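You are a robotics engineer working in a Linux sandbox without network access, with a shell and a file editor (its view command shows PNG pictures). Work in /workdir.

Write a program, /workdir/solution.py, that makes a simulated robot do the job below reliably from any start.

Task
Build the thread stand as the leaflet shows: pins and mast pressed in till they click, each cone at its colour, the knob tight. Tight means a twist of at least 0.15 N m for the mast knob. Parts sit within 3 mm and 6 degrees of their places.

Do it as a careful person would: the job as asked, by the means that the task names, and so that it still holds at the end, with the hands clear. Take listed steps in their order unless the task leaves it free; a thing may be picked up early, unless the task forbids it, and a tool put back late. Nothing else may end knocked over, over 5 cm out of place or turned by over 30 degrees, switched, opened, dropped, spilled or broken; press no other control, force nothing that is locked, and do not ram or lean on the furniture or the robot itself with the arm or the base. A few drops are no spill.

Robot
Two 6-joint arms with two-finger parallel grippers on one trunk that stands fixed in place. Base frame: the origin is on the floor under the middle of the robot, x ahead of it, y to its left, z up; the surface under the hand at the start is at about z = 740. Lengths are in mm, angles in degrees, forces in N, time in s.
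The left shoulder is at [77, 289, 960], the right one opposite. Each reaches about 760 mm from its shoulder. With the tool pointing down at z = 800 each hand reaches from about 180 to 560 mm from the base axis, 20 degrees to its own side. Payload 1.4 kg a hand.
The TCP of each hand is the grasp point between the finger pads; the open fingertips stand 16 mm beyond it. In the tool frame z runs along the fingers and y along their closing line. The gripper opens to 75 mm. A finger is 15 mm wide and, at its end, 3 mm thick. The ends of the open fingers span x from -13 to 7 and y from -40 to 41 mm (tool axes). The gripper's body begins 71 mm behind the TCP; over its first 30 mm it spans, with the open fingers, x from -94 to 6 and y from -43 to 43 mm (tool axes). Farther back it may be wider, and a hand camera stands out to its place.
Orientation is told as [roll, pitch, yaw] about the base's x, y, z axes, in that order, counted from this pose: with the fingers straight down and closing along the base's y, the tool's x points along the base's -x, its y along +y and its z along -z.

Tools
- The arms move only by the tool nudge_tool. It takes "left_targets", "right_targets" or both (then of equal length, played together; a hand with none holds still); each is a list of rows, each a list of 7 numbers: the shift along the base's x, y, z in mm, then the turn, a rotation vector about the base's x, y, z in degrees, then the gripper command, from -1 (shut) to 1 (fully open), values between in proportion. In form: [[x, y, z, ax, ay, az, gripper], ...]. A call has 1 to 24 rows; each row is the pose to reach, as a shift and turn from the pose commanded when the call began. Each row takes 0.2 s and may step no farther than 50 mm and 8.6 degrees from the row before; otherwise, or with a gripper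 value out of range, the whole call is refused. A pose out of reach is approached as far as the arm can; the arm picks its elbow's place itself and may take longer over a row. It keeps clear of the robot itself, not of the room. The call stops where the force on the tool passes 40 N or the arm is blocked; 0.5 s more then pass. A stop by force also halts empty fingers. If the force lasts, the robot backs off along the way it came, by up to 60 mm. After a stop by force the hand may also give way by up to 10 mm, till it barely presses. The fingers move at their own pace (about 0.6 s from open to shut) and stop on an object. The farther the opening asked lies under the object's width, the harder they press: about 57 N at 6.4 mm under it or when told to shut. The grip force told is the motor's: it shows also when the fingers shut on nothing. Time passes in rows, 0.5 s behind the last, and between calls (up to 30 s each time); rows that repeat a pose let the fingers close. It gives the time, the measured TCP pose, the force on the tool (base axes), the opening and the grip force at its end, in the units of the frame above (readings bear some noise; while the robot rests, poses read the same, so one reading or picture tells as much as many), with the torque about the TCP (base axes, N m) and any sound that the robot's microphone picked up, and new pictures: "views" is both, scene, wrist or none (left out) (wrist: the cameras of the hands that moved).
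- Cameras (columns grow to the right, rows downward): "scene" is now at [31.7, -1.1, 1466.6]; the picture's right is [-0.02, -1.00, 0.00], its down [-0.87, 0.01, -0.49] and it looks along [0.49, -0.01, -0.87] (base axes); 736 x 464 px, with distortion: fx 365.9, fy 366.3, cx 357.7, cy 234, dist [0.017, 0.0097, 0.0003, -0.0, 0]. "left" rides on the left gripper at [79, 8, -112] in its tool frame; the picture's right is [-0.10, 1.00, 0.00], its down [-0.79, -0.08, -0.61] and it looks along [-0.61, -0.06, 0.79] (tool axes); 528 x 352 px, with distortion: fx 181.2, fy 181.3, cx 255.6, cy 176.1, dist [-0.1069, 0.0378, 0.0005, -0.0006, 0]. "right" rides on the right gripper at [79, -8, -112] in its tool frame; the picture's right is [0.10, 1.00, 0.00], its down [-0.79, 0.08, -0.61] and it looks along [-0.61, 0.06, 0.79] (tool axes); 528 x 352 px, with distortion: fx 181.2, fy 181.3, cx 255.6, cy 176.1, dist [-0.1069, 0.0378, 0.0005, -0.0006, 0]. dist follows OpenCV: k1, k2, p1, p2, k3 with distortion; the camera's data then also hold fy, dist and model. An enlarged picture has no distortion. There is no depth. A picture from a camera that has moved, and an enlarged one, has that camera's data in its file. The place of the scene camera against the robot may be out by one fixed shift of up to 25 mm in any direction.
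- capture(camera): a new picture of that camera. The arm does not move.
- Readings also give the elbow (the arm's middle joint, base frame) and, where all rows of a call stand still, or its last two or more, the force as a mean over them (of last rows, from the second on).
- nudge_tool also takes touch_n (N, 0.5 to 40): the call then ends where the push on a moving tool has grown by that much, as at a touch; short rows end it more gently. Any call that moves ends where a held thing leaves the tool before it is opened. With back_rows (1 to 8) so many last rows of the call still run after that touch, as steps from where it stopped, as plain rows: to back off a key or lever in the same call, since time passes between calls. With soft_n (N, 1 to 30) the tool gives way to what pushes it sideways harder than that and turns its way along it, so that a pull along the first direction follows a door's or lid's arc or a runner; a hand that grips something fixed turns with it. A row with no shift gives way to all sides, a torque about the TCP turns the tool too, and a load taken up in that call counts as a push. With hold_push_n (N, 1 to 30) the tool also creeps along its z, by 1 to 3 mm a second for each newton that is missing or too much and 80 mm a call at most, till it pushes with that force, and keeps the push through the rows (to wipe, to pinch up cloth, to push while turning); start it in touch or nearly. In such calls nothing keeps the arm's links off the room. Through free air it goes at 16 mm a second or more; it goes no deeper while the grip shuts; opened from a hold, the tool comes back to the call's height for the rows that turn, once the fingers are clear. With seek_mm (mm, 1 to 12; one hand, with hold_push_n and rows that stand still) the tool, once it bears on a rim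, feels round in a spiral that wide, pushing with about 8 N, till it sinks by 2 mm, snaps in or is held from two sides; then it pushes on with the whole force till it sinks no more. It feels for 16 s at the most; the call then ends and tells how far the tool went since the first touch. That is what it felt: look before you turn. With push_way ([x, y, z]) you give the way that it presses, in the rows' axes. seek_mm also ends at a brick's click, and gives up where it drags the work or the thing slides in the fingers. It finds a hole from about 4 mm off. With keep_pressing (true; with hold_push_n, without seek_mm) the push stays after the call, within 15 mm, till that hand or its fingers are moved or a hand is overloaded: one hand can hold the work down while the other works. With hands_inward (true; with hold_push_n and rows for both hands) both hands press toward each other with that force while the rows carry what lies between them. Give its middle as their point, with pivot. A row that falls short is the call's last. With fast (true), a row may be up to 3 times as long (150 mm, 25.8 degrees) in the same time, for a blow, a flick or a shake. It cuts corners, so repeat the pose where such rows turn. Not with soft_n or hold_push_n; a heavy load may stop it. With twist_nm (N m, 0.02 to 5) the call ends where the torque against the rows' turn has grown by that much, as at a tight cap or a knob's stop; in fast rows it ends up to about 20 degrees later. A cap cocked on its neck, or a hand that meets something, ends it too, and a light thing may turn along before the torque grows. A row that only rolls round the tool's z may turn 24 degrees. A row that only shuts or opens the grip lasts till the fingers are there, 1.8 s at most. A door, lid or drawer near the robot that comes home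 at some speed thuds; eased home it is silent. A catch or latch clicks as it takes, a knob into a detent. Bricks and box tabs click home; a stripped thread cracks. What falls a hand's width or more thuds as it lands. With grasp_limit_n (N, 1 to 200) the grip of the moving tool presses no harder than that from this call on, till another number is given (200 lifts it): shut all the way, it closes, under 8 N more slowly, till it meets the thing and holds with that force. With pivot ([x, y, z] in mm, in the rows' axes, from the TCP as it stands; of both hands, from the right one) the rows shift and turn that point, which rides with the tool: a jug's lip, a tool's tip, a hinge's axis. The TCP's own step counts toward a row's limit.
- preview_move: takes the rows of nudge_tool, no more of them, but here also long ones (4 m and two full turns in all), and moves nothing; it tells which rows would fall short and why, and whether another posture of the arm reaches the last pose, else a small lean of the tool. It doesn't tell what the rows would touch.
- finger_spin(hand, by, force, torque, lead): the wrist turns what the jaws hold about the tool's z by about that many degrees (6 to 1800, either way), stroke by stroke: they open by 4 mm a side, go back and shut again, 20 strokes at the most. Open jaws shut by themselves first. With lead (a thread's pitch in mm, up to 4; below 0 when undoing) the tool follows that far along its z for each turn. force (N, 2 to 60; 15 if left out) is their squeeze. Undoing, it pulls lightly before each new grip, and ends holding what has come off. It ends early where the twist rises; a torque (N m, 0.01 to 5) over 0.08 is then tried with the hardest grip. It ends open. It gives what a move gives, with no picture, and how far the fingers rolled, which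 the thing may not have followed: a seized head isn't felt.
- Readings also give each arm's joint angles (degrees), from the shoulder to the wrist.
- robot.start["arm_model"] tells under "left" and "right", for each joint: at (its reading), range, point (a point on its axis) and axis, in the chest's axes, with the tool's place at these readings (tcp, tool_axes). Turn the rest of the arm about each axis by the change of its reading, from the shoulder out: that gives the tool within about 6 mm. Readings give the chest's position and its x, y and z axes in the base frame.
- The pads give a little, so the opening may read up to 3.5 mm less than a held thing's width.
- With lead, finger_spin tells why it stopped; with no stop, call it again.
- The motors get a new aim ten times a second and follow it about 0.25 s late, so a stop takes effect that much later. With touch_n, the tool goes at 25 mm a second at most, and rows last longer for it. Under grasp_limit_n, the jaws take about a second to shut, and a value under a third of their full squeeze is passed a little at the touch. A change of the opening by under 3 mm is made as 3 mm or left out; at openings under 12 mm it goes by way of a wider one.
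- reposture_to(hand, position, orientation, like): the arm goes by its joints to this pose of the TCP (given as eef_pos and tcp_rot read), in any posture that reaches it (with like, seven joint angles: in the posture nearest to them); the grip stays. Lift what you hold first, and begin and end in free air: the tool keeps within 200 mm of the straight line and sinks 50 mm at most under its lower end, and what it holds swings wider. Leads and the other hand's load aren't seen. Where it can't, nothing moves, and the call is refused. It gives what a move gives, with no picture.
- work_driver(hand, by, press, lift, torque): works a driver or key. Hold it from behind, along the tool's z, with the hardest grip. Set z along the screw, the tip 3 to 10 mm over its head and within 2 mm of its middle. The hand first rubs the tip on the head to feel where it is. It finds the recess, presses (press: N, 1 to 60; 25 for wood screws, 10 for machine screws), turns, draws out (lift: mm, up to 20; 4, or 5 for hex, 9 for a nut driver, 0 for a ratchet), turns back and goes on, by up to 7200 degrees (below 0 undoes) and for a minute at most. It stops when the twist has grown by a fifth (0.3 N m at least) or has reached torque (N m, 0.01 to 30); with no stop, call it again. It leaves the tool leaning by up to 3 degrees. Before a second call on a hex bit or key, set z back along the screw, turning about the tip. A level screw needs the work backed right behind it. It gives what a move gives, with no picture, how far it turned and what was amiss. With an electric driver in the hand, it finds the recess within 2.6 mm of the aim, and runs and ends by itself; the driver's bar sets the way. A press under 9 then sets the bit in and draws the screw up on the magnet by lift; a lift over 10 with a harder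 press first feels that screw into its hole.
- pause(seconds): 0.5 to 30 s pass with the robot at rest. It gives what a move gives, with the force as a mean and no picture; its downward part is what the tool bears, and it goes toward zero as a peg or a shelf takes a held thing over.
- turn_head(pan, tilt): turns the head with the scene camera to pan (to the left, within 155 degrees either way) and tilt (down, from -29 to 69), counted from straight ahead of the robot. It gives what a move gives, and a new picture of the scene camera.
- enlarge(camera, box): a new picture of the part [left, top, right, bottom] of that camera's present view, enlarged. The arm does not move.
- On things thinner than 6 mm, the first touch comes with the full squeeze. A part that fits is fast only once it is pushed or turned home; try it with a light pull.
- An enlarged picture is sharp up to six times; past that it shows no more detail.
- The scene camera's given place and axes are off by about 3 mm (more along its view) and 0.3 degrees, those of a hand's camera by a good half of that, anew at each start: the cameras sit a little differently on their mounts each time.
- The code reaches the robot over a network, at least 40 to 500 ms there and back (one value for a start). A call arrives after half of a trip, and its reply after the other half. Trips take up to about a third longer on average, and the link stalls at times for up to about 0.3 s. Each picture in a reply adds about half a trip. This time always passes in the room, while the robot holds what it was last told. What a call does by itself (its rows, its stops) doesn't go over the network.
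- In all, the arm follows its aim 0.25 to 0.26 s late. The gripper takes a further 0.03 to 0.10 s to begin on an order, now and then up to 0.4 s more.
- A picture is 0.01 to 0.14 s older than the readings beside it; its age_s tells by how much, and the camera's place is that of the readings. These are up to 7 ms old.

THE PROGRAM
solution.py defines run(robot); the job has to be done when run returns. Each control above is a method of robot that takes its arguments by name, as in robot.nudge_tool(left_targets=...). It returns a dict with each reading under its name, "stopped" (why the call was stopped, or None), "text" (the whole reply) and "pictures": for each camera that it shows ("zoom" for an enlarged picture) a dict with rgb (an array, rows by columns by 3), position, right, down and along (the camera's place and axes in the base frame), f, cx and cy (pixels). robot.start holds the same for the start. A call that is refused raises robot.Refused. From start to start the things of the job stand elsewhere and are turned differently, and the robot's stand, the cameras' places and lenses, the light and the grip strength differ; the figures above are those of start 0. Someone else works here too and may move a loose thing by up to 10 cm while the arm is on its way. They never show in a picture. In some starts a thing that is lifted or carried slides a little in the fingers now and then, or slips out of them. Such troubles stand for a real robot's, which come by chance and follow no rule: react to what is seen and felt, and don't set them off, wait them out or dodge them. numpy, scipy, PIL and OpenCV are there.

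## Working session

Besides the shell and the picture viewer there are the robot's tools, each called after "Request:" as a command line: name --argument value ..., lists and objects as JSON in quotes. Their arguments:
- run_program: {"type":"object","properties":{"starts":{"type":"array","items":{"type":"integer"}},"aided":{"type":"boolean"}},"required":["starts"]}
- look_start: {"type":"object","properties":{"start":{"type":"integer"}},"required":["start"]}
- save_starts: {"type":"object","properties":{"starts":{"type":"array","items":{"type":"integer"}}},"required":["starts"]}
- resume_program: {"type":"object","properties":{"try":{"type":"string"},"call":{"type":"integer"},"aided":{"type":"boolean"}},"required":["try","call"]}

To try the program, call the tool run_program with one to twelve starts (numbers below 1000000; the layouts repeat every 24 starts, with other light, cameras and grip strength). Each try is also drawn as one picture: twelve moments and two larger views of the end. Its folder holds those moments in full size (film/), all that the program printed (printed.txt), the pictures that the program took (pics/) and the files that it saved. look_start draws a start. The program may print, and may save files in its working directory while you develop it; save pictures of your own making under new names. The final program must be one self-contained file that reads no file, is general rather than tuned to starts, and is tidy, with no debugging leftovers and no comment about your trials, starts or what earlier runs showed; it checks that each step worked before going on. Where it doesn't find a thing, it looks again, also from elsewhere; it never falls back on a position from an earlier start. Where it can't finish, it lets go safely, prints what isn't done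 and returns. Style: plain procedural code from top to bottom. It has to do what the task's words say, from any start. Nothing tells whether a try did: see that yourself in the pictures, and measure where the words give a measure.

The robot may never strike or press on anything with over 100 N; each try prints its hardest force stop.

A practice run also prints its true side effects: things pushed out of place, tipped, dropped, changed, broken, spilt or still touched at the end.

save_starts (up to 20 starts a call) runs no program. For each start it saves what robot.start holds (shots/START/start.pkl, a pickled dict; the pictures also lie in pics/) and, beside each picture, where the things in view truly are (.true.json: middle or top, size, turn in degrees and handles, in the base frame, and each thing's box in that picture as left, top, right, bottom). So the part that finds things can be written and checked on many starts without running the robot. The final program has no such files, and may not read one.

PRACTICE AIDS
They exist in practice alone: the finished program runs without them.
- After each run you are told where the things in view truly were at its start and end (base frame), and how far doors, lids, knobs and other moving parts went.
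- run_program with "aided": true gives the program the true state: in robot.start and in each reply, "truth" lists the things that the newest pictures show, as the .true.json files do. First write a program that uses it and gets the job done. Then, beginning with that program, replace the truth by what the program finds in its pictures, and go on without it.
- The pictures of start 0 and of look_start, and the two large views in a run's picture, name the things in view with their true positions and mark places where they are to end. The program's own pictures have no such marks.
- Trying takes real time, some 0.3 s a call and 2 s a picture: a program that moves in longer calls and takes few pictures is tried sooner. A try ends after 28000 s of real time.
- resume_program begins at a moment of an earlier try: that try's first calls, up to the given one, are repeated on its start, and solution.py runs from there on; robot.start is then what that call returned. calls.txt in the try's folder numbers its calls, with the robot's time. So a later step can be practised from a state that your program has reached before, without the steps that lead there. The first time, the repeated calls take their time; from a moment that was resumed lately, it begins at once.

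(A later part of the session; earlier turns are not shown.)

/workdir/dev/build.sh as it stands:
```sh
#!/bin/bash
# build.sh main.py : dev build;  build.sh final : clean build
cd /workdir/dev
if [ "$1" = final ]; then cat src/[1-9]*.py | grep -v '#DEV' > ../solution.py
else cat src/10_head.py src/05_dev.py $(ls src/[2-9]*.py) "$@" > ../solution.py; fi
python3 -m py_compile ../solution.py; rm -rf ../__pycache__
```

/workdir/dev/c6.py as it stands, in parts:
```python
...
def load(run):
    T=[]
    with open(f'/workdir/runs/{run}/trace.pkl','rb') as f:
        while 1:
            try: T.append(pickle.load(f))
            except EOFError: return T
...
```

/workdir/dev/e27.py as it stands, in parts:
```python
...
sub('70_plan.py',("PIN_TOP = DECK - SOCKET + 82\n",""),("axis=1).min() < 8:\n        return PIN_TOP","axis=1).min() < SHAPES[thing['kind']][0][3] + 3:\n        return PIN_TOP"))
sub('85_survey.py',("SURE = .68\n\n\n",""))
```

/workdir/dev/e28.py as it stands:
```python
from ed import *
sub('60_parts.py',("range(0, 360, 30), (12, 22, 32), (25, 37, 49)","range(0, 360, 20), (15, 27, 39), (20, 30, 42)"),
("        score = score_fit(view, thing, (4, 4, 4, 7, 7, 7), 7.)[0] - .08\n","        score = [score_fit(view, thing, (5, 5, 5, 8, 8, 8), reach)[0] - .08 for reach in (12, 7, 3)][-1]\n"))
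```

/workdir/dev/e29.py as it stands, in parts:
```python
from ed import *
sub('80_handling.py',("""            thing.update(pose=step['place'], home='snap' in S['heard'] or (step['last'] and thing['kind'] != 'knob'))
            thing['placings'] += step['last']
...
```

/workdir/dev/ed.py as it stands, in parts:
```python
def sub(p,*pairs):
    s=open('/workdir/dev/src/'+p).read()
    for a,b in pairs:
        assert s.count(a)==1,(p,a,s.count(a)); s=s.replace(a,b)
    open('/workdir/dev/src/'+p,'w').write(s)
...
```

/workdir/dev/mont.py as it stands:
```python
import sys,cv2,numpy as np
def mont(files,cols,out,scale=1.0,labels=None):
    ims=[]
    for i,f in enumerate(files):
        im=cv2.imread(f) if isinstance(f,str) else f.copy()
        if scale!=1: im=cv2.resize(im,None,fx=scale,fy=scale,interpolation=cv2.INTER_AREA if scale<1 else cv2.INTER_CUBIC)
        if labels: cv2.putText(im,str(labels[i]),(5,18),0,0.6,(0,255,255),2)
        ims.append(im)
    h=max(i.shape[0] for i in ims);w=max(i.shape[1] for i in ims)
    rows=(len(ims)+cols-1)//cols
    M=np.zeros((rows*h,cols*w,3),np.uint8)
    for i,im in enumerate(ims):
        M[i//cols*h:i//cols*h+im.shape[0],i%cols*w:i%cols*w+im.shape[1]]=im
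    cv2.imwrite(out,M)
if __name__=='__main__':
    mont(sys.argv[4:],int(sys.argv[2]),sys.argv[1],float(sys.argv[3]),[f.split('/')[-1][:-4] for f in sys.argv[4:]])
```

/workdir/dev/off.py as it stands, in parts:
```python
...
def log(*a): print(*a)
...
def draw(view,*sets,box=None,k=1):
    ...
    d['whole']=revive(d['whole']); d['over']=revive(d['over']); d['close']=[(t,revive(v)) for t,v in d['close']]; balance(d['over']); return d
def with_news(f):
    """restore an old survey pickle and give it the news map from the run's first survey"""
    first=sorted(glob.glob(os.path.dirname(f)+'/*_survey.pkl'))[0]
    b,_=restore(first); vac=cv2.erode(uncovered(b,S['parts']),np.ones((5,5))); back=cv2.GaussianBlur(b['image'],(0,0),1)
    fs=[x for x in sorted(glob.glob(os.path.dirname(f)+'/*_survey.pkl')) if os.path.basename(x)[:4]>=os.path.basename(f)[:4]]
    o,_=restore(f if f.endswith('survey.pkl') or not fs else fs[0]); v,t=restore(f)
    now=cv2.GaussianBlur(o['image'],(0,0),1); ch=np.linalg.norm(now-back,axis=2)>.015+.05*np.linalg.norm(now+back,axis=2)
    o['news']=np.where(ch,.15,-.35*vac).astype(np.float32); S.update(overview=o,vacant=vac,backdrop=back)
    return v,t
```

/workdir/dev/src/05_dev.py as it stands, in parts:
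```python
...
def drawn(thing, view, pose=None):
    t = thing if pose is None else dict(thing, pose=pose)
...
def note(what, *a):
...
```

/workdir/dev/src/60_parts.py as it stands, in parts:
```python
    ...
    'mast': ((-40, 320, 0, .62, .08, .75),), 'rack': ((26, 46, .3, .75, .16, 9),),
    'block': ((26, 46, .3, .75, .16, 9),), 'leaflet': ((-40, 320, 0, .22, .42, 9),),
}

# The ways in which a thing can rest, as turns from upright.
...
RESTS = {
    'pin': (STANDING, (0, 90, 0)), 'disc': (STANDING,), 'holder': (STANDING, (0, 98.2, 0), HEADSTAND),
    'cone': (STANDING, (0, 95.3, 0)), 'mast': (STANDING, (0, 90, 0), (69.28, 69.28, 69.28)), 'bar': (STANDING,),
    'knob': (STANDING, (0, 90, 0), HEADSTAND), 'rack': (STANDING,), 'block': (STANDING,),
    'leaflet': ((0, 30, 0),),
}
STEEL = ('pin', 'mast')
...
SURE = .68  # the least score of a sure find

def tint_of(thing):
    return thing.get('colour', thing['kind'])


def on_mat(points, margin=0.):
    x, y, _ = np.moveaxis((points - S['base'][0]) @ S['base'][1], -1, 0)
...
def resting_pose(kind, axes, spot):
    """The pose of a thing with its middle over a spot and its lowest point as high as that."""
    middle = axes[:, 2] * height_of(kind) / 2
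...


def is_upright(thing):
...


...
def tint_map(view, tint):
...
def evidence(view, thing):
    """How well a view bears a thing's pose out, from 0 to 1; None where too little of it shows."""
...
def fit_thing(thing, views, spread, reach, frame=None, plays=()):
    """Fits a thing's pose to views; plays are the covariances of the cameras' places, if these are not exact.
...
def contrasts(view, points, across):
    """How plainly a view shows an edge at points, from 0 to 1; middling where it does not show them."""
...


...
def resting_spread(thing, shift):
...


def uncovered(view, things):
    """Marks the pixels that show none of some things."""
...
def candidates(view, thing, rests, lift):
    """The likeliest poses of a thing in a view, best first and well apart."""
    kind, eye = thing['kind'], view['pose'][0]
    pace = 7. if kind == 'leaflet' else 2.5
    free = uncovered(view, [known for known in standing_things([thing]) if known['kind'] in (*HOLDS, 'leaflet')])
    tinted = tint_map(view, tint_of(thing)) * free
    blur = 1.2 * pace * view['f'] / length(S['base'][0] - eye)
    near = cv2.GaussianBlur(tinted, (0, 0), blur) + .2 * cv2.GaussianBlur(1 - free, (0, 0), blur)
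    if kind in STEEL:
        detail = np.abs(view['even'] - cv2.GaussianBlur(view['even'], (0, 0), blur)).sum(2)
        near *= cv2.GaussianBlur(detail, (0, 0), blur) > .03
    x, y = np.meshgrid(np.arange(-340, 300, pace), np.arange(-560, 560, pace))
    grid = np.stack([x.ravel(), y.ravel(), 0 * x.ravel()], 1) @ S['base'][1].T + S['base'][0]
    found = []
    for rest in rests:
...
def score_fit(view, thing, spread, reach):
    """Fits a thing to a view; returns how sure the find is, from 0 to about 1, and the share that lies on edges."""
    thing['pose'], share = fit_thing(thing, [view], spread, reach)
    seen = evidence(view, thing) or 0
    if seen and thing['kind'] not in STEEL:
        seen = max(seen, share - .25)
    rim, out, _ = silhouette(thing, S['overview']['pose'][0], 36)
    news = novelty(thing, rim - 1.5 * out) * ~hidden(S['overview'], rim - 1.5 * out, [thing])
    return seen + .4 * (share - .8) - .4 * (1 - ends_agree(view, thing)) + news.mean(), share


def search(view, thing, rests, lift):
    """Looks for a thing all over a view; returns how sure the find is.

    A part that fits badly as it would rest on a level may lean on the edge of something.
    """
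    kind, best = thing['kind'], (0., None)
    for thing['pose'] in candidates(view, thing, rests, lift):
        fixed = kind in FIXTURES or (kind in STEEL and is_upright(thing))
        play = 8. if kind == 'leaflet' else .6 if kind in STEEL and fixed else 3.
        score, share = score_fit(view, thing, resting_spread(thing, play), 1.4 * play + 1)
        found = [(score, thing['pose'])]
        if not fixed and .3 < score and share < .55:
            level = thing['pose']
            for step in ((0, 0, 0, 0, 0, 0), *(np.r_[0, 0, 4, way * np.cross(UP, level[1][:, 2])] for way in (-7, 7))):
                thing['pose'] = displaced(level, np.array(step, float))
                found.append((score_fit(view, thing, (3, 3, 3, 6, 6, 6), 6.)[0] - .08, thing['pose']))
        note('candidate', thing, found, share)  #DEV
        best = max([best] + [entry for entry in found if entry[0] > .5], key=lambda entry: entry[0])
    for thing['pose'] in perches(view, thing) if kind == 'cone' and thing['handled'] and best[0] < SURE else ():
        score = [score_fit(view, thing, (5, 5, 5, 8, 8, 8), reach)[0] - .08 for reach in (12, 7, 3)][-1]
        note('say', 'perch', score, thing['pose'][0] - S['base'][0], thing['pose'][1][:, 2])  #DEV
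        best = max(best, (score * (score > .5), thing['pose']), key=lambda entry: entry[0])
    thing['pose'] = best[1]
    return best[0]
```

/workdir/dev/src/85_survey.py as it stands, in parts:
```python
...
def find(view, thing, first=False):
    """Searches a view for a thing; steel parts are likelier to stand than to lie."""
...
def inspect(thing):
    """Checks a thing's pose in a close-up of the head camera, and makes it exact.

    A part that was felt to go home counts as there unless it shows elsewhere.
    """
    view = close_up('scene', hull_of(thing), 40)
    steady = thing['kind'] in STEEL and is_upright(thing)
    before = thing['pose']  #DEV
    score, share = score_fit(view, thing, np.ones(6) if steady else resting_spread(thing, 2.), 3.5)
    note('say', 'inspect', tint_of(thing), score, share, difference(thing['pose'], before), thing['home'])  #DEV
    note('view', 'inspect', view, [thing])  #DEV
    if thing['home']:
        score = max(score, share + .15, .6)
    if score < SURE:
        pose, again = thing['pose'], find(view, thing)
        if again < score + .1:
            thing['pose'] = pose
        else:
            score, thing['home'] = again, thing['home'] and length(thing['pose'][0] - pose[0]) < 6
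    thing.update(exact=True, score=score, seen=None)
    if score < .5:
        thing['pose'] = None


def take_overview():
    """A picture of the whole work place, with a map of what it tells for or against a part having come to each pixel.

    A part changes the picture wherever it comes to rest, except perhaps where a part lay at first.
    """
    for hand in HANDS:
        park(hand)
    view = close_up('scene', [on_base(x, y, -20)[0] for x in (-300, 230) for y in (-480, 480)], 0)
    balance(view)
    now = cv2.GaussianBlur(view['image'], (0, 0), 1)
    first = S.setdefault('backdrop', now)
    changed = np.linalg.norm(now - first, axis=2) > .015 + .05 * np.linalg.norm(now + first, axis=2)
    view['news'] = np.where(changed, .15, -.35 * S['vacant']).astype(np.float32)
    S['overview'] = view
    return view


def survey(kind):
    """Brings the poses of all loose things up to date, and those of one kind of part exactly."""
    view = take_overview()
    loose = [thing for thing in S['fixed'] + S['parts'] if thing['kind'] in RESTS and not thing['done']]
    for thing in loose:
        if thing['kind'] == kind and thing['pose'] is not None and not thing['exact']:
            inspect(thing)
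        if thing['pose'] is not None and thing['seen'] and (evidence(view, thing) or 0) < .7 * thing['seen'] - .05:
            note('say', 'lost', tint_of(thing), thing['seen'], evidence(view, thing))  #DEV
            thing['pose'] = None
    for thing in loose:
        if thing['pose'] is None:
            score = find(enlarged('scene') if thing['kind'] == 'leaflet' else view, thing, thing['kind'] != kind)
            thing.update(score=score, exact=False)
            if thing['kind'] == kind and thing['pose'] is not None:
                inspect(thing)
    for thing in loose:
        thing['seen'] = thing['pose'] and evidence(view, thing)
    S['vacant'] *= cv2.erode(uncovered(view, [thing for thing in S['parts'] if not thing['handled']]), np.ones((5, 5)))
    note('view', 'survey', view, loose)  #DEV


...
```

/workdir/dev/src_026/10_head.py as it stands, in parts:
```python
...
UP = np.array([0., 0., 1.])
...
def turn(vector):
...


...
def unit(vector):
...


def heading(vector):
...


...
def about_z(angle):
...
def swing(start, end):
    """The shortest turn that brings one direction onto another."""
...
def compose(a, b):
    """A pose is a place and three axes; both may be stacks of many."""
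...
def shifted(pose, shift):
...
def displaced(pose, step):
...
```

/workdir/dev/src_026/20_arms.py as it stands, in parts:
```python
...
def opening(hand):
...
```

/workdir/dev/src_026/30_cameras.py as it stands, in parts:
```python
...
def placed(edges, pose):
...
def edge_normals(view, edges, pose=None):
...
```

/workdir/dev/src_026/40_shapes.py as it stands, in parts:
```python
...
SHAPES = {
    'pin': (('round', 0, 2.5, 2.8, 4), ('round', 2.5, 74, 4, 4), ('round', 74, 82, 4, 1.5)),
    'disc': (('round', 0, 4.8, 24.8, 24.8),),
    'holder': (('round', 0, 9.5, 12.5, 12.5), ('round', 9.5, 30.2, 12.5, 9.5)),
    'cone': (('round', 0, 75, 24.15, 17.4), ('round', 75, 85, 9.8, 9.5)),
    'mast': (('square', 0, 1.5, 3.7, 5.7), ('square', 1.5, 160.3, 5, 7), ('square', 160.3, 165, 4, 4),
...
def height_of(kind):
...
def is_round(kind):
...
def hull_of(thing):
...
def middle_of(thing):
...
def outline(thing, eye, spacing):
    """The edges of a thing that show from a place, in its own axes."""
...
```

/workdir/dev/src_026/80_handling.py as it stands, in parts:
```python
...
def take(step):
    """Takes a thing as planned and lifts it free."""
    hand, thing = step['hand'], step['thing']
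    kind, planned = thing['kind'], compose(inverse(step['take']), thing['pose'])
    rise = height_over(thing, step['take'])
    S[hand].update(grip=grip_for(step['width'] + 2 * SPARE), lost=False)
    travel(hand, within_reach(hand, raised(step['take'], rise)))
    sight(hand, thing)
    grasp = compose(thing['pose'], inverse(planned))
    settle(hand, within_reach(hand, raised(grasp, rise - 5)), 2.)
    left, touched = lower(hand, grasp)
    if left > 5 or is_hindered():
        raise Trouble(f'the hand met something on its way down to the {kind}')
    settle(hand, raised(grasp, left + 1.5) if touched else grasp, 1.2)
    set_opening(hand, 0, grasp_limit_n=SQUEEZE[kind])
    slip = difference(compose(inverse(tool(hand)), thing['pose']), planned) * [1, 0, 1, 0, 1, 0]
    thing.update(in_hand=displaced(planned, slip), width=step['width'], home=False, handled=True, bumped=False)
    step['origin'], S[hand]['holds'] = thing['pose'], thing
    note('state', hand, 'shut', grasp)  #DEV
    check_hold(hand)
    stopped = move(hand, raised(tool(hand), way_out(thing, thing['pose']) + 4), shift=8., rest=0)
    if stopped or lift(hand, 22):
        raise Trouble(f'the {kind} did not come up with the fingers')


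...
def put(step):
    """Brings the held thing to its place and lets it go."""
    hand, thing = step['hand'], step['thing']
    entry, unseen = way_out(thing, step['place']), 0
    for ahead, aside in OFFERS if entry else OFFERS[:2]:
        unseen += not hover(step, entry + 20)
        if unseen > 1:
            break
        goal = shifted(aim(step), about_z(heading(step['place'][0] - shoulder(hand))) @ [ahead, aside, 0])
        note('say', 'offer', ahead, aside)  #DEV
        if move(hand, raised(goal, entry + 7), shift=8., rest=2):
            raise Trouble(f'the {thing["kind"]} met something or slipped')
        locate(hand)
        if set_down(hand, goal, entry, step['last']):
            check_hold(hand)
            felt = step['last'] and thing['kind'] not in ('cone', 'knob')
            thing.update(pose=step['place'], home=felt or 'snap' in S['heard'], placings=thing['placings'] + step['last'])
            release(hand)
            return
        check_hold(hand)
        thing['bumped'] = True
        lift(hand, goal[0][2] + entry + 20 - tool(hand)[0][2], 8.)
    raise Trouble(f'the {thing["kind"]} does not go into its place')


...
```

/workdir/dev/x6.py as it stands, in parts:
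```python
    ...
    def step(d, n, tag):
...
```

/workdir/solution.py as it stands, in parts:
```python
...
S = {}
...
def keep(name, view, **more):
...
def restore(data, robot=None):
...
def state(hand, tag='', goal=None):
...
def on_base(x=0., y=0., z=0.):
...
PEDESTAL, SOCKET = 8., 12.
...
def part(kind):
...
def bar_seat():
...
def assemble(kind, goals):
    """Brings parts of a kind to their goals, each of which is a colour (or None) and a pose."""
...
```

```bash
cd /workdir/dev; cat > mkstate.py <<'E'
# mkstate.py pkl out : state for a resumed run
from off import *
v,_=with_news(sys.argv[1]) if 'backdrop' not in pickle.load(open(sys.argv[1],'rb'))['S'] else restore(sys.argv[1])
os.chdir('/tmp'); keep('state',v); os.replace('/tmp/%04d_state.pkl'%S['calls'],'/tmp/state.pkl')
import base64
open('/workdir/dev/xstate.py','w').write('\nimport base64\nSTATE=base64.b64decode(%r)\n'%base64.b64encode(open('/tmp/state.pkl','rb').read()))
print(S['calls'])
E
python3 mkstate.py ../runs/026_start57/0619_survey.pkl
cat > r1.py <<'E'

def run(robot):
    restore(STATE, robot)
    part('mast').update(pose=None, hunts=0)
    try:
        assemble('mast', [(None, on_base(0, 0, -SOCKET))])
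        assemble('bar', [(None, bar_seat())])
        print('ok')
    except Trouble as e:
        log('STOPPED', e); print(e)
E
./build.sh xstate.py r1.py; ls -la ../solution.py
```

```text
619
-rw-r--r-- 1 agent agent 1053196 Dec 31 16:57 ../solution.py
```

Request:
resume_program --try "026_start57" --call 619

```text
start 57: the program ran to its end; ended at 1226 s after 69 calls; force stops 0; side effects: none; picture: runs/027_start57/film.png
truly, at the start (base frame, mm): felt disc middle [380.0, 185.0, 761.0], turned -90.0 degrees; cone holder middle [253.0, -381.0, 766.0], turned -79.0 degrees; yellow overlock cone middle [491.0, 215.0, 793.0], turned -172.0 degrees; felt disc middle [380.0, 100.0, 761.0], turned -90.0 degrees; cone holder middle [216.0, -315.0, 751.0], turned -87.0 degrees; green overlock cone middle [624.0, 153.0, 782.0], turned 51.0 degrees; felt disc middle [295.0, 185.0, 761.0], turned -90.0 degrees; cone holder middle [316.0, -307.0, 766.0], turned 47.0 degrees; red overlock cone middle [465.0, 100.0, 793.0], turned -90.0 degrees; felt disc middle [295.0, 100.0, 761.0], turned -90.0 degrees; cone holder middle [280.0, -134.0, 766.0], turned -75.0 degrees; blue overlock cone middle [538.0, 121.0, 793.0], turned 37.0 degrees; thread guide bar middle [320.0, -130.0, 763.0], turned -90.0 degrees; spool pin middle [545.0, -353.0, 792.0], turned -90.0 degrees; spool pin middle [545.0, -398.0, 792.0], turned -90.0 degrees; spool pin middle [545.0, -443.0, 792.0], turned -90.0 degrees
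truly, at the end (base frame, mm): felt disc middle [491.0, -18.0, 771.0], turned -130.0 degrees; cone holder middle [489.0, -88.0, 789.0], turned -123.0 degrees; yellow overlock cone middle [489.0, -19.0, 816.0], turned 160.0 degrees; felt disc middle [489.0, -262.0, 771.0], turned -71.0 degrees; cone holder middle [489.0, -262.0, 789.0], turned 141.0 degrees; green overlock cone middle [488.0, -88.0, 816.0], turned -13.0 degrees; felt disc middle [490.0, -87.0, 771.0], turned -121.0 degrees; cone holder middle [490.0, -19.0, 789.0], turned 17.0 degrees; red overlock cone middle [488.0, -192.0, 816.0], turned -76.0 degrees; felt disc middle [490.0, -192.0, 771.0], turned -146.0 degrees; cone holder middle [489.0, -192.0, 789.0], turned 78.0 degrees; blue overlock cone middle [488.0, -263.0, 816.0], turned 6.0 degrees; thread guide bar middle [320.0, -130.0, 763.0], turned -90.0 degrees; spool pin middle [490.0, -19.0, 799.0], turned -45.0 degrees; spool pin middle [489.0, -88.0, 798.0], turned -46.0 degrees; spool pin middle [489.0, -192.0, 798.0], turned -61.0 degrees
a mast is out of reach
```

```bash
cd /workdir; cut -c1-250 runs/027_start57/log.txt | head -90
```

```text
[620 964s] found mast 1.0 [-187. -165.  -11.] [ 1.  -0.1  0. ]
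[621 964s] say inspect mast 0.83 0.33 [ 2.   0.4  0.1 -0.1  0.1 -0.2] False
[621 964s] ==== PLAN mast right 35.23 from [-185. -165.  -11.] LYING to [-132.  104.  -11.] VIA grip [ 0.  12.3 76.5] tilt 22 margin 80 J [ -2.  21. 135.   1.  93.   6.] > tilt 23 margin 109 J [ 44.  46.  91.  22.  85. -13.] cpu 24
[621 964s] travel right 885 0 2.0 13
[623 1022s] locate right  [ 1.   0.   1.2  0.5 -0.1 -0.1] 0.96 134
[624 1022s] take mast [-0.1 -1.   2.8  1.5  1.7 -0.2] 0.6 ev 0.74 w 23.9
[626 1025s] settle right 2 [-1.7  0.   0. ] -1.63 [-0.   0.6  0.4]
[627 1027s] settle right 0 [0.4 0.  0. ] -1.26 [-0.1  0.3  0.4]
[628 1028s] shut right at [ 384.5 -303.6  771.7] miss [-0.3  0.3  1.1  0.1 -0.4 -0.3] F [0.1, -0.8, 6.5] T [-0.04, 0.19, 0.04] w 12.9 g 52.3
[630 1030s] travel right 930 0 2.0 22
[632 1036s] locate right  [-0.4 -0.  -0.5 -0.2  0.1  0.1] 0.53 52
[632 1036s] locate right WIDE [-0.4 -0.7 -2.  -0.9 -0.4  0.1] 0.99 99
[634 1036s] say head [ 0.4 -0.   0. ] 1.0 13
[634 1036s] held mast [-0.2 -2.3  1.7  0.1 -1.7 -0.1] 0.46 ev 0.47 w 12.9
[634 1036s] say groups [0.46, 0.43, 0.44]
[634 1036s] say offer 0 0
[636 1039s] locate right  [ 0.5  0.   0.3 -0.1  0.   0.1] 0.51 47
[636 1039s] locate right WIDE [ 1.2 -1.9 -0.4 -0.4 -0.  -0.2] 0.99 93
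[637 1041s] settle right 1 [0.3 0.7 0. ] 1.24 [ 0.4 -0.1 -0.2]
[638 1042s] lowered right at [398.2  43.  770.3] miss [ 0.   1.1 -0.2 -0.6  0.2  0.3] F [-2.8, -3.3, 2.5] T [0.08, -0.09, 0.02] w 12.9 g 52.3
[640 1045s] travel right 885 0 2.0 22
[644 1053s] say inspect mast 0.18 0.34 [-0.8  2.  -0.1  0.  -0.   0.2] False
[644 1053s] found mast 0.87 [-165.  150.  -11.] [-0. -1.  0.]
[644 1053s] say HUNT mast
[644 1053s] travel right 885 0 5.0 18
[647 1066s] locate right  [ 0.3  0.3 -1.4  0.  -0.1  0. ] 0.81 129
[647 1066s] locate right WIDE [-0.2  2.  -3.2 -0.3 -0.4 -0.1] 1.0 160
[648 1066s] found mast 0.0
[648 1066s] travel right 930 0 2.0 13
[650 1076s] locate right  [ 0.7 -0.1  0.2  0.4 -0.2 -0.1] 1.0 211
[651 1076s] found mast 0.0
[651 1076s] travel right 885 0 2.0 8
[653 1085s] locate right  [ 0.9  0.2 -0.7  0.2 -0.4 -0.4] 0.96 146
[654 1085s] found mast 0.0
[654 1085s] travel right 885 0 5.0 11
[656 1092s] locate right  [ 0.2  0.6  0.2  0.1 -0.1  0. ] 0.18 10
[656 1092s] locate right WIDE [ 0.3 -0.6  0.2  1.  -0.4 -0.4] 1.0 55
[657 1092s] found mast 0.0
[657 1092s] travel right 885 0 5.0 6
[659 1098s] locate right  [ 0.   0.4  0.1  0.   0.  -0. ] 0.47 28
[659 1098s] locate right WIDE [ 0.8 -1.2 -1.   0.7 -0.8 -0.5] 1.0 62
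[660 1098s] found mast 0.0
[660 1098s] travel right 885 0 5.0 13
[662 1105s] locate right  [-0.1  0.3 -0.1  0.2  0.  -0.1] 0.94 75
[663 1105s] found mast 0.78 [ 134. -226.  -24.] [ 0.  1. -0.]
[664 1105s] found mast 0.6 [ 128. -224.  -16.] [ 0.1  1.  -0.1]
[664 1105s] travel right 885 0 5.0 15
[666 1135s] say HUNT mast
[666 1135s] travel right 885 0 5.0 14
[668 1140s] locate right  [ 0.1 -0.   0.   0.  -0.   0. ] 0.97 69
[669 1140s] found mast 0.78 [ 134. -227.  -24.] [ 0.  1. -0.]
[670 1140s] found mast 0.0
[670 1140s] travel right 885 0 2.0 6
[672 1166s] locate right  [ 1.4 -0.9  0.2  0.3 -0.3 -0.3] 1.0 213
[673 1166s] found mast 0.51 [ -57. -150.   -1.] [1.  0.  0.1]
[673 1166s] travel right 885 0 2.0 8
[675 1175s] locate right  [ 0.5  0.2 -0.3  0.2 -0.3 -0.4] 0.96 144
[676 1175s] found mast 0.0
[676 1175s] travel right 885 0 5.0 11
[678 1182s] locate right  [ 0.4  0.5  0.3  0.1 -0.1 -0. ] 0.23 13
[678 1182s] locate right WIDE [ 0.4 -0.2 -0.5  0.9 -0.2 -0.4] 1.0 56
[679 1182s] found mast 0.0
[679 1182s] travel right 885 0 5.0 5
[681 1189s] locate right  [-0.1  0.4 -0.1 -0.   0.1 -0. ] 0.45 27
[681 1189s] locate right WIDE [ 0.8 -1.1 -1.2  0.7 -0.7 -0.5] 1.0 61
[682 1189s] found mast 0.0
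[682 1189s] travel right 885 0 5.0 13
[684 1195s] locate right  [-0.2  0.2 -0.1  0.2  0.  -0.1] 0.95 76
[685 1195s] found mast 0.8 [ 134. -226.  -24.] [ 0.  1. -0.]
[686 1195s] found mast 0.74 [ 133. -226.  -24.] [ 0.  1. -0.]
[686 1195s] travel right 885 0 5.0 15
[688 1225s] STOPPED a mast is out of reach
```

```bash
cd /workdir/runs/027_start57; ls *.jpg | tr '\n' ' '; python3 ../../dev/mont.py /tmp/a.png 3 0.85 0621_inspect.jpg 0624_take.jpg 0634_held.jpg 0634_heldH.jpg 0644_inspect.jpg 0644_survey.jpg
```

```text
0621_inspect.jpg 0621_survey.jpg 0624_take.jpg 0634_held.jpg 0634_heldH.jpg 0644_inspect.jpg 0644_survey.jpg 0664_hunt.jpg 0666_survey.jpg 0670_hunt.jpg 0686_hunt.jpg 0688_survey.jpg 
```

View /tmp/a.png

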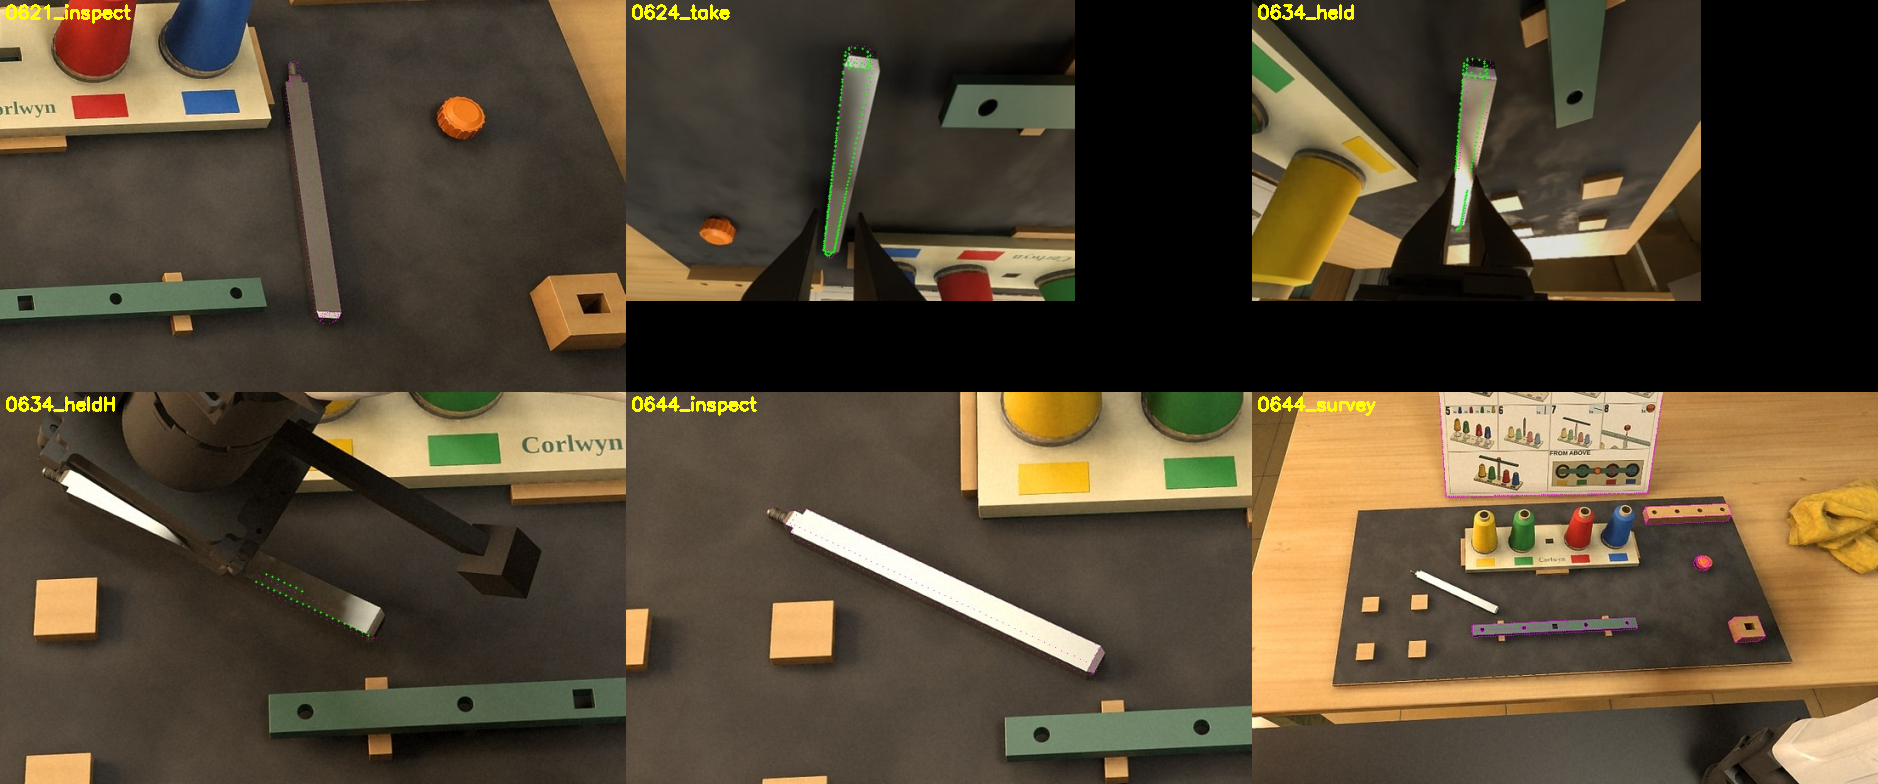

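```bash
cd /workdir/dev; cat > /tmp/e.py <<'E'
import sys; sys.path.insert(0,'/workdir/dev')
from ed import *
sub('60_parts.py',
("""    'block': ((26, 46, .3, .75, .16, 9),), 'leaflet': ((-40, 320, 0, .22, .42, 9),),
""","""    'block': ((26, 46, .3, .75, .16, 9),), 'leaflet': ((-40, 320, 0, .22, .42, 9),),
    'mirror': ((-40, 320, 0, .62, .08, 9),),
"""),
("""def tint_of(thing):
    return thing.get('colour', thing['kind'])
""",'''def tint_of(thing):
    """Steel that lies may mirror a lamp."""
    lying = thing['kind'] in STEEL and thing['pose'] is not None and not is_upright(thing)
    return 'mirror' if lying else thing.get('colour', thing['kind'])
'''),
("""    tinted = tint_map(view, tint_of(thing)) * free
""","""    tinted = tint_map(view, tint_of(dict(thing, pose=(0, turn(rests[0]))))) * free
"""),
("""        seen = max(seen, share - .25)
""","""        seen = max(seen, share - .25)
    elif seen and not is_upright(thing):
        seen = (seen + share) / 2
"""))
sub('85_survey.py',("    S['vacant'] *= cv2.erode(uncovered(view, [thing for thing in S['parts'] if not thing['handled']]), np.ones((5, 5)))\n",""),
("except perhaps where a part lay at first.","except perhaps where one was taken from at first."),
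("""    if score < SURE:
        pose, again = thing['pose'], find(view, thing)
        if again < score + .1:
""","""    if score < SURE or tint_of(thing) == 'mirror':
        pose, again = thing['pose'], find(view, thing)
        if again < score + .1 * (score < SURE):
"""))
sub('80_handling.py',("""    thing.update(in_hand=displaced(planned, slip), width=step['width'], home=False, handled=True, bumped=False)
""","""    if not thing['handled']:
        S['vacant'] *= cv2.erode(uncovered(S['overview'], [thing]), np.ones((5, 5)))
    thing.update(in_hand=displaced(planned, slip), width=step['width'], home=False, handled=True, bumped=False)
    if kind == 'mast' and abs(opening(hand) + 1 - thing['width']) > 2:  # It lay on another side than it seemed to.
        thing.update(in_hand=compose(thing['in_hand'], (np.zeros(3), about_z(90))), width=24 - thing['width'])
"""),
("""            thing.update(pose=step['place'], home=felt or 'snap' in S['heard'], placings=thing['placings'] + step['last'])
""","""            thing.update(pose=step['place'], last_seen=step['place'][0], home=felt or 'snap' in S['heard'],
                         placings=thing['placings'] + step['last'])
"""))
E
python3 /tmp/e.py
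python3 - <<'E'
s=open('/workdir/dev/off.py').read()
i=s.index('def with_news'); s=s[:i]+'''def with_news(f,first=None):
    """restore an old survey pickle and give it the news map from the run's first survey"""
    first=first or sorted(glob.glob(os.path.dirname(f)+'/*_survey.pkl'))[0]
    restore(f); hd=[t['handled'] for t in S['parts']]
    b,_=restore(first); vac=cv2.erode(uncovered(b,[t for t,h in zip(S['parts'],hd) if h]),np.ones((5,5))); back=cv2.GaussianBlur(b['image'],(0,0),1)
    fs=[x for x in sorted(glob.glob(os.path.dirname(f)+'/*_survey.pkl')) if os.path.basename(x)[:4]>=os.path.basename(f)[:4]]
    o,_=restore(f if f.endswith('survey.pkl') or not fs else fs[0]); v,t=restore(f)
    now=cv2.GaussianBlur(o['image'],(0,0),1); ch=np.linalg.norm(now-back,axis=2)>.015+.05*np.linalg.norm(now+back,axis=2)
    o['news']=np.where(ch,.15,-.35*vac).astype(np.float32); S.update(overview=v if f.endswith('survey.pkl') else o,vacant=vac,backdrop=back); S['overview']['news']=o['news']
    return v,t
'''
open('/workdir/dev/off.py','w').write(s)
E
cat > d2.py <<'E'
from off import *
import off
def nt(what,*a):
    if what=='candidate': print('   ',round(a[1][0][0],2),round(a[2],2),(middle_of(dict(a[0],pose=a[1][0][1]))-S['base'][0]).round(),a[1][0][1][1][:,2],'lean',[round(x[0],2) for x in a[1][1:]])
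off.note=nt
F='/workdir/runs/026_start57/'; first=sorted(glob.glob(F+'*_survey.pkl'))[0]; ims=[]
for f in sys.argv[1:]:
    f='/workdir/runs/'+f+'.pkl'
    v,_=with_news(f,first if '57' in f.split('/')[3] else None); t=part('mast'); t['pose']=None; t['handled']=True
    t0=time.time(); print(f); print(find(v,t),round(time.time()-t0))
    ims.append(cv2.resize(draw(v,*[drawn(t,v)]*(t['pose'] is not None)),(736,461)))
ims+=[0*ims[0]]*(-len(ims)%2)
cv2.imwrite('/tmp/a.png',np.vstack([np.hstack(ims[k:k+2]) for k in range(0,len(ims),2)]))
E
python3 d2.py 027_start57/0621_inspect 027_start57/0644_inspect 027_start57/0644_survey 027_start57/0664_hunt 027_start57/0621_survey; ls ../runs/023_start45/{08[789],11}*{inspect,survey,hunt}.pkl 2>/dev/null | xargs -n1 basename | tr '\n' ' '
```

```text
/workdir/runs/027_start57/0621_inspect.pkl
    -0.49 0.13 [-0.  0. 81.] [0. 0. 1.] lean []
    0.58 0.35 [ -99. -175.  -11.] [ 1.  -0.1  0. ] lean [np.float32(0.71), np.float32(0.63), np.float32(0.71)]
    0.55 0.33 [-101. -175.  -11.] [-1.   0.1  0. ] lean [np.float32(0.6), np.float32(-0.01), np.float32(0.61)]
    0.55 0.59 [-106. -174.  -13.] [ 1.  -0.1  0. ] lean []
    0.57 0.58 [ -99. -174.  -13.] [-1.   0.1 -0. ] lean []
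    0.63 0.66 [ -91. -175.  -13.] [ 1.  -0.1 -0. ] lean []
    0.24 0.21 [-30. -67.   7.] [0.1 1.  0. ] lean []
0.71425766 11
/workdir/runs/027_start57/0644_inspect.pkl
    0.6 0.35 [-90. 181. -11.] [0.5 0.9 0. ] lean [np.float32(0.74), np.float32(0.71), np.float32(0.7)]
    0.78 0.73 [-95. 172. -13.] [-0.5 -0.9 -0. ] lean []
    0.55 0.29 [-95. 171. -11.] [-0.5 -0.9  0. ] lean [np.float32(0.66), np.float32(-0.08), np.float32(0.69)]
    0.66 0.67 [-95. 173. -13.] [ 0.5  0.9 -0. ] lean []
    0.33 0.25 [-120.  128.  -11.] [-0.5 -0.9  0. ] lean [np.float32(0.41), np.float32(0.31), np.float32(0.37)]
    0.23 0.19 [-121.  125.  -11.] [0.5 0.9 0. ] lean []
0.7825603 8
/workdir/runs/027_start57/0644_survey.pkl
    0.16 0.27 [-190. -311.   70.] [0. 0. 1.] lean []
    0.95 0.71 [-89. 181. -11.] [ 0.5  0.9 -0. ] lean []
    0.87 0.64 [-96. 169. -11.] [-0.5 -0.9 -0. ] lean []
    0.7 0.68 [-95. 173. -13.] [-0.5 -0.9 -0. ] lean []
    0.66 0.62 [-95. 173. -13.] [ 0.5  0.9 -0. ] lean []
    0.75 0.71 [-89. 184. -13.] [ 0.5  0.9 -0. ] lean []
    0.56 0.49 [-126.  118.  -11.] [-0.5 -0.9  0. ] lean [np.float32(0.45), np.float32(0.33), np.float32(0.43)]
0.9474684 24
/workdir/runs/027_start57/0664_hunt.pkl
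    0.11 0.35 [ 116. -173.  -22.] [0. 1. 0.] lean []
    0.11 0.38 [117. -95. -24.] [-0. -1. -0.] lean []
    0.16 0.4 [ 116. -103.  -22.] [-0. -1. -0.] lean []
    0.13 0.42 [118. -88. -24.] [0. 1. 0.] lean []
    0.18 0.42 [116. -89. -22.] [0. 1. 0.] lean []
    0.14 0.4 [ 135. -138.  -22.] [ 0.  1. -0.] lean []
0.0 15
0876_inspect.pkl 0876_survey.pkl 0880_hunt.pkl 0882_survey.pkl 0896_inspect.pkl 0896_survey.pkl 1100_inspect.pkl 1100_survey.pkl 1108_inspect.pkl 1108_survey.pkl 1112_hunt.pkl 1114_survey.pkl 1118_hunt.pkl 1120_survey.pkl Traceback (most recent call last):
  File "/workdir/dev/d2.py", line 11, in <module>
    ims.append(cv2.resize(draw(v,*[drawn(t,v)]*(t['pose'] is not None)),(736,461)))
                                   ~~~~~^^^^^
  File "/workdir/dev/src/05_dev.py", line 17, in drawn
    e = placed(outline(t, view['pose'][0], 3), t['pose']); return e[visible(view, e, [thing])]
               ~~~~~~~^^^^^^^^^^^^^^^^^^^^^^^
  File "/workdir/dev/src/40_shapes.py", line 94, in outline
    kind, eye = thing['kind'], (eye - thing['pose'][0]) @ thing['pose'][1]
                                      ~~~~~~~~~~~~~^^^
TypeError: 'NoneType' object is not subscriptable
```

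View /tmp/a.png

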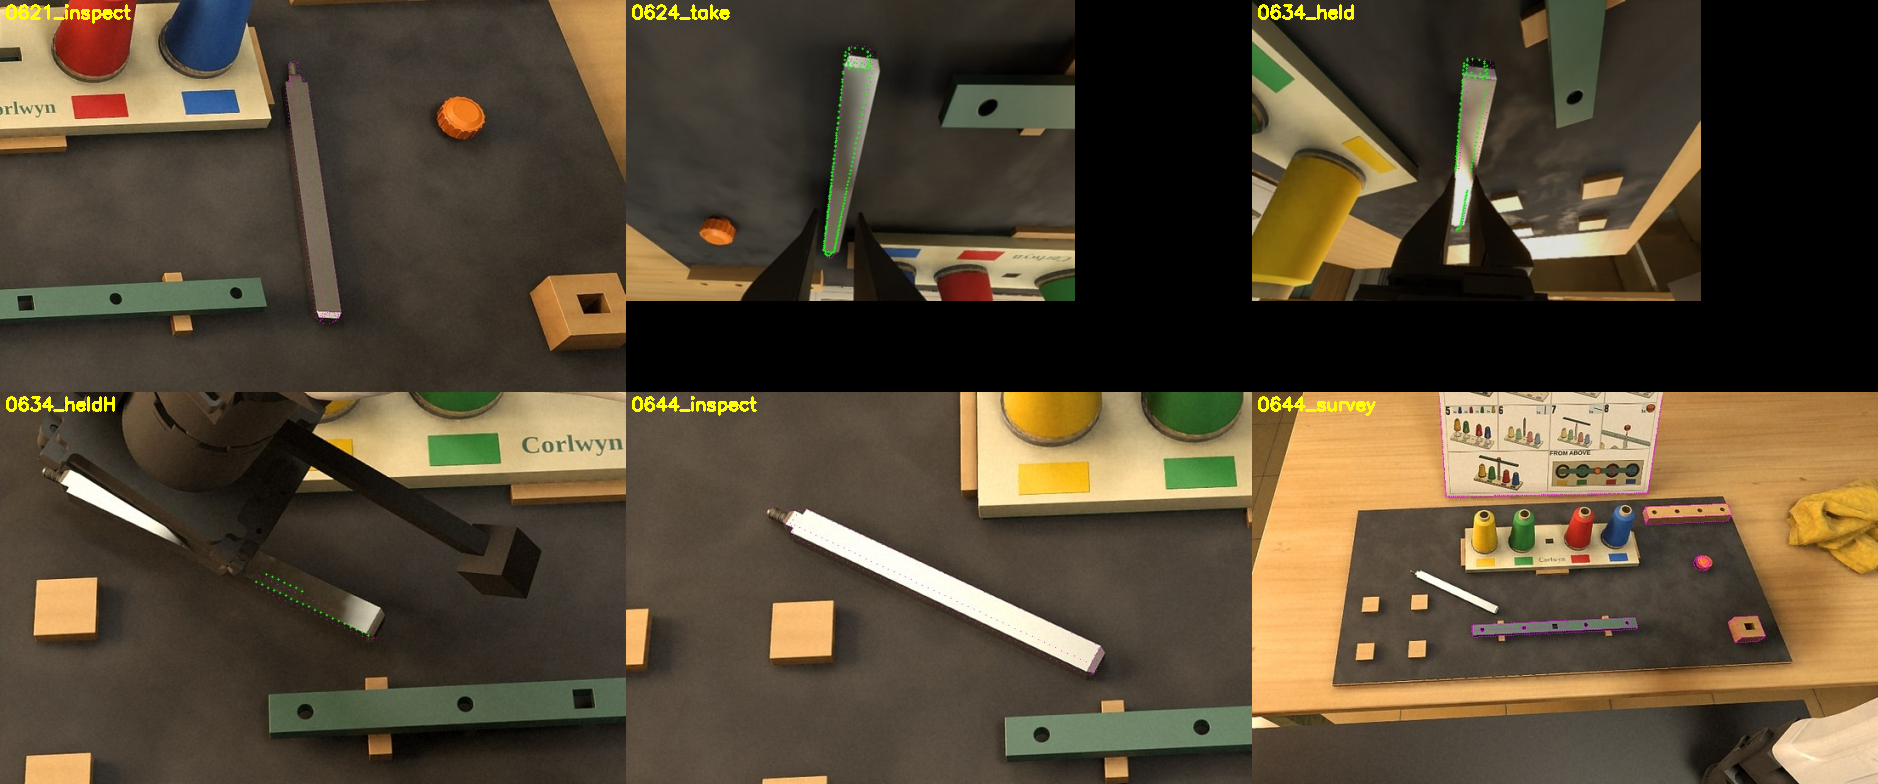

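```bash
cd /workdir/dev; cat > /tmp/e.py <<'E'
import sys; sys.path.insert(0,'/workdir/dev')
from ed import *
sub('60_parts.py',
('''def search(view, thing, rests, lift):''','''def fit_ends(view, thing):
    """A lying pin or mast fits its long sides anywhere along them and either way round, so its ends have to decide."""
    kind, (_, axes), middle = thing['kind'], thing['pose'], middle_of(thing)
    (_, low, high, *_), axis, fits = SHAPES[kind][1], axes[:, 2], []
    slides = np.arange(-24, 24, .5)[:, None] * axis
    underside = middle[2] - np.abs(axes[2, :2]) @ SHAPES[kind][1][3:] * (1, .5 ** .5)[is_round(kind) and False]
    for way, rest in itertools.product((axis, -axis), RESTS[kind][1:]):
        turned = about_z(heading(way)) @ turn(rest)
        turned = swing(turned[:, 2], way) @ turned
        start = resting_pose(kind, turn(rest), np.zeros(3))[0][2] - resting_pose(kind, swing(axis, unit(axis * [1, 1, 0])) @ axes, np.zeros(3))[0][2]
        thing['pose'] = middle + start * UP - way * height_of(kind) / 2, turned
        thing['pose'] = fit_thing(thing, [view], resting_spread(thing, 2.), 4.)[0]
        edges = outline(thing, view['pose'][0], 1.)
        ends = placed(edges[(edges[:, 2] < low + .1) | (edges[:, 2] > high - .1)], thing['pose'])
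        across = .6 * edge_normals(view, ends)[1] @ view['pose'][1][:, :2].T
        scores = contrasts(view, ends[:, :3] + slides[:, None], across).mean(1)
        thing['pose'] = shifted(thing['pose'], slides[scores.argmax()])
        thing['pose'], share = fit_thing(thing, [view], resting_spread(thing, 1.), 1.)
        fits.append((scores.max() + share, thing['pose']))
        note('say', 'ends', scores.max(), share, middle_of(thing) - S['base'][0], way, rest)  #DEV
    thing['pose'] = max(fits, key=lambda fit: fit[0])[1]


def search(view, thing, rests, lift):'''))
sub('60_parts.py',("    underside = middle[2] - np.abs(axes[2, :2]) @ SHAPES[kind][1][3:] * (1, .5 ** .5)[is_round(kind) and False]\n",""))
E
python3 /tmp/e.py
cat > d4.py <<'E'
from off import *
import off
np.set_printoptions(precision=1)
def nt(what,*a):
    if what=='say': print('   ',*[round(float(x),2) if isinstance(x,(float,np.floating)) else x for x in a])
off.note=nt
F='/workdir/runs/026_start57/'; first=sorted(glob.glob(F+'*_survey.pkl'))[0]; ims=[]
for f in sys.argv[1:]:
    f='/workdir/runs/'+f+'.pkl'
    v,_=with_news(f,first if '57' in f.split('/')[3] else None); t=part('mast'); t['pose']=None; t['handled']=True
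    print(f); t['pose']=candidates(v,t,RESTS['mast'][1:],0)[0]; score_fit(v,t,resting_spread(t,3),5); fit_ends(v,t); print(score_fit(v,t,resting_spread(t,1),1), evidence(v,t))
    ims.append(cv2.resize(draw(v,drawn(t,v),box=hull_of(t)),None,fx=1,fy=1)); cv2.imwrite(f'/tmp/m{len(ims)}.png',ims[-1])
mont('/tmp/a.png',3,1,[f'/tmp/m{k+1}.png' for k in range(len(ims))]) if 0 else os.system('python3 mont.py /tmp/a.png 3 1 '+' '.join(f'/tmp/m{k+1}.png' for k in range(len(ims))))
E
python3 d4.py 027_start57/0621_inspect 027_start57/0644_inspect 027_start57/0644_survey 027_start57/0621_survey 023_start45/1100_inspect 023_start45/0876_survey
```

```text
/workdir/runs/027_start57/0621_inspect.pkl
    ends 0.61 0.75 [ -97.2 -174.7  -13. ] [ 1.  -0.1  0. ] (0, 90, 0)
    ends 0.56 0.36 [ -97.7 -175.3  -11. ] [ 1.  -0.1  0. ] (69.28, 69.28, 69.28)
    ends 0.41 0.67 [-110.4 -173.1  -13. ] [-1.   0.1 -0. ] (0, 90, 0)
    ends 0.43 0.39 [-110.  -174.2  -11. ] [-1.   0.1 -0. ] (69.28, 69.28, 69.28)
(np.float32(0.73541117), 0.7548387096774194) 0.6144634485244751
/workdir/runs/027_start57/0644_inspect.pkl
    ends 0.59 0.84 [-88.8 183.  -13. ] [0.5 0.9 0. ] (0, 90, 0)
    ends 0.59 0.33 [-88.8 182.2 -11. ] [0.5 0.9 0. ] (69.28, 69.28, 69.28)
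    ends 0.46 0.77 [-96.1 170.3 -13. ] [-0.5 -0.9 -0. ] (0, 90, 0)
    ends 0.47 0.3 [-95.9 169.8 -11. ] [-0.5 -0.9 -0. ] (69.28, 69.28, 69.28)
(np.float32(0.8434934), 0.8311688311688312) 0.7463505268096924
/workdir/runs/027_start57/0644_survey.pkl
    ends 0.66 0.76 [-89.4 182.5 -13. ] [ 0.5  0.9 -0. ] (0, 90, 0)
    ends 0.82 0.71 [-88.9 181.5 -11. ] [ 0.5  0.9 -0. ] (69.28, 69.28, 69.28)
    ends 0.5 0.72 [-96.6 170.2 -13. ] [-0.5 -0.9  0. ] (0, 90, 0)
    ends 0.54 0.6 [-95.7 169.5 -11. ] [-0.5 -0.9  0. ] (69.28, 69.28, 69.28)
(np.float32(0.9436704), 0.7058823529411765) 0.9794575572013855
/workdir/runs/027_start57/0621_survey.pkl
    ends 0.65 0.7 [ -96.4 -175.   -13. ] [ 1.  -0.1  0. ] (0, 90, 0)
    ends 0.67 0.71 [ -96.8 -175.8  -11. ] [ 1.  -0.1  0. ] (69.28, 69.28, 69.28)
    ends 0.46 0.62 [-110.1 -173.3  -13. ] [-1.   0.1 -0. ] (0, 90, 0)
    ends 0.49 0.59 [-110.3 -174.2  -11. ] [-1.   0.1 -0. ] (69.28, 69.28, 69.28)
(np.float32(0.90861577), 0.7051282051282052) 0.9643624424934387
/workdir/runs/023_start45/1100_inspect.pkl
    ends 0.22 0.5 [-167.4 -330.7  -13. ] [-1.  -0.2  0. ] (0, 90, 0)
    ends 0.23 0.37 [-169.3 -331.   -11. ] [-1.  -0.2  0. ] (69.28, 69.28, 69.28)
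    ends 0.3 0.47 [-159.  -329.3  -13. ] [ 1.   0.2 -0. ] (0, 90, 0)
    ends 0.27 0.38 [-168.2 -330.8  -11. ] [ 1.   0.2 -0. ] (69.28, 69.28, 69.28)
(np.float32(0.608969), 0.4772727272727273) 0.8176730275154114
/workdir/runs/023_start45/0876_survey.pkl
    ends 0.29 0.54 [-174.6 -319.4  -13. ] [ 1. -0. -0.] (0, 90, 0)
    ends 0.3 0.7 [-175.8 -318.2  -11. ] [ 1. -0. -0.] (69.28, 69.28, 69.28)
    ends 0.24 0.52 [-176. -320.  -13.] [-1.  0.  0.] (0, 90, 0)
    ends 0.24 0.68 [-176.8 -318.2  -11. ] [-1.  0.  0.] (69.28, 69.28, 69.28)
(np.float32(0.7605861), 0.6935483870967742) 0.7747641801834106
```

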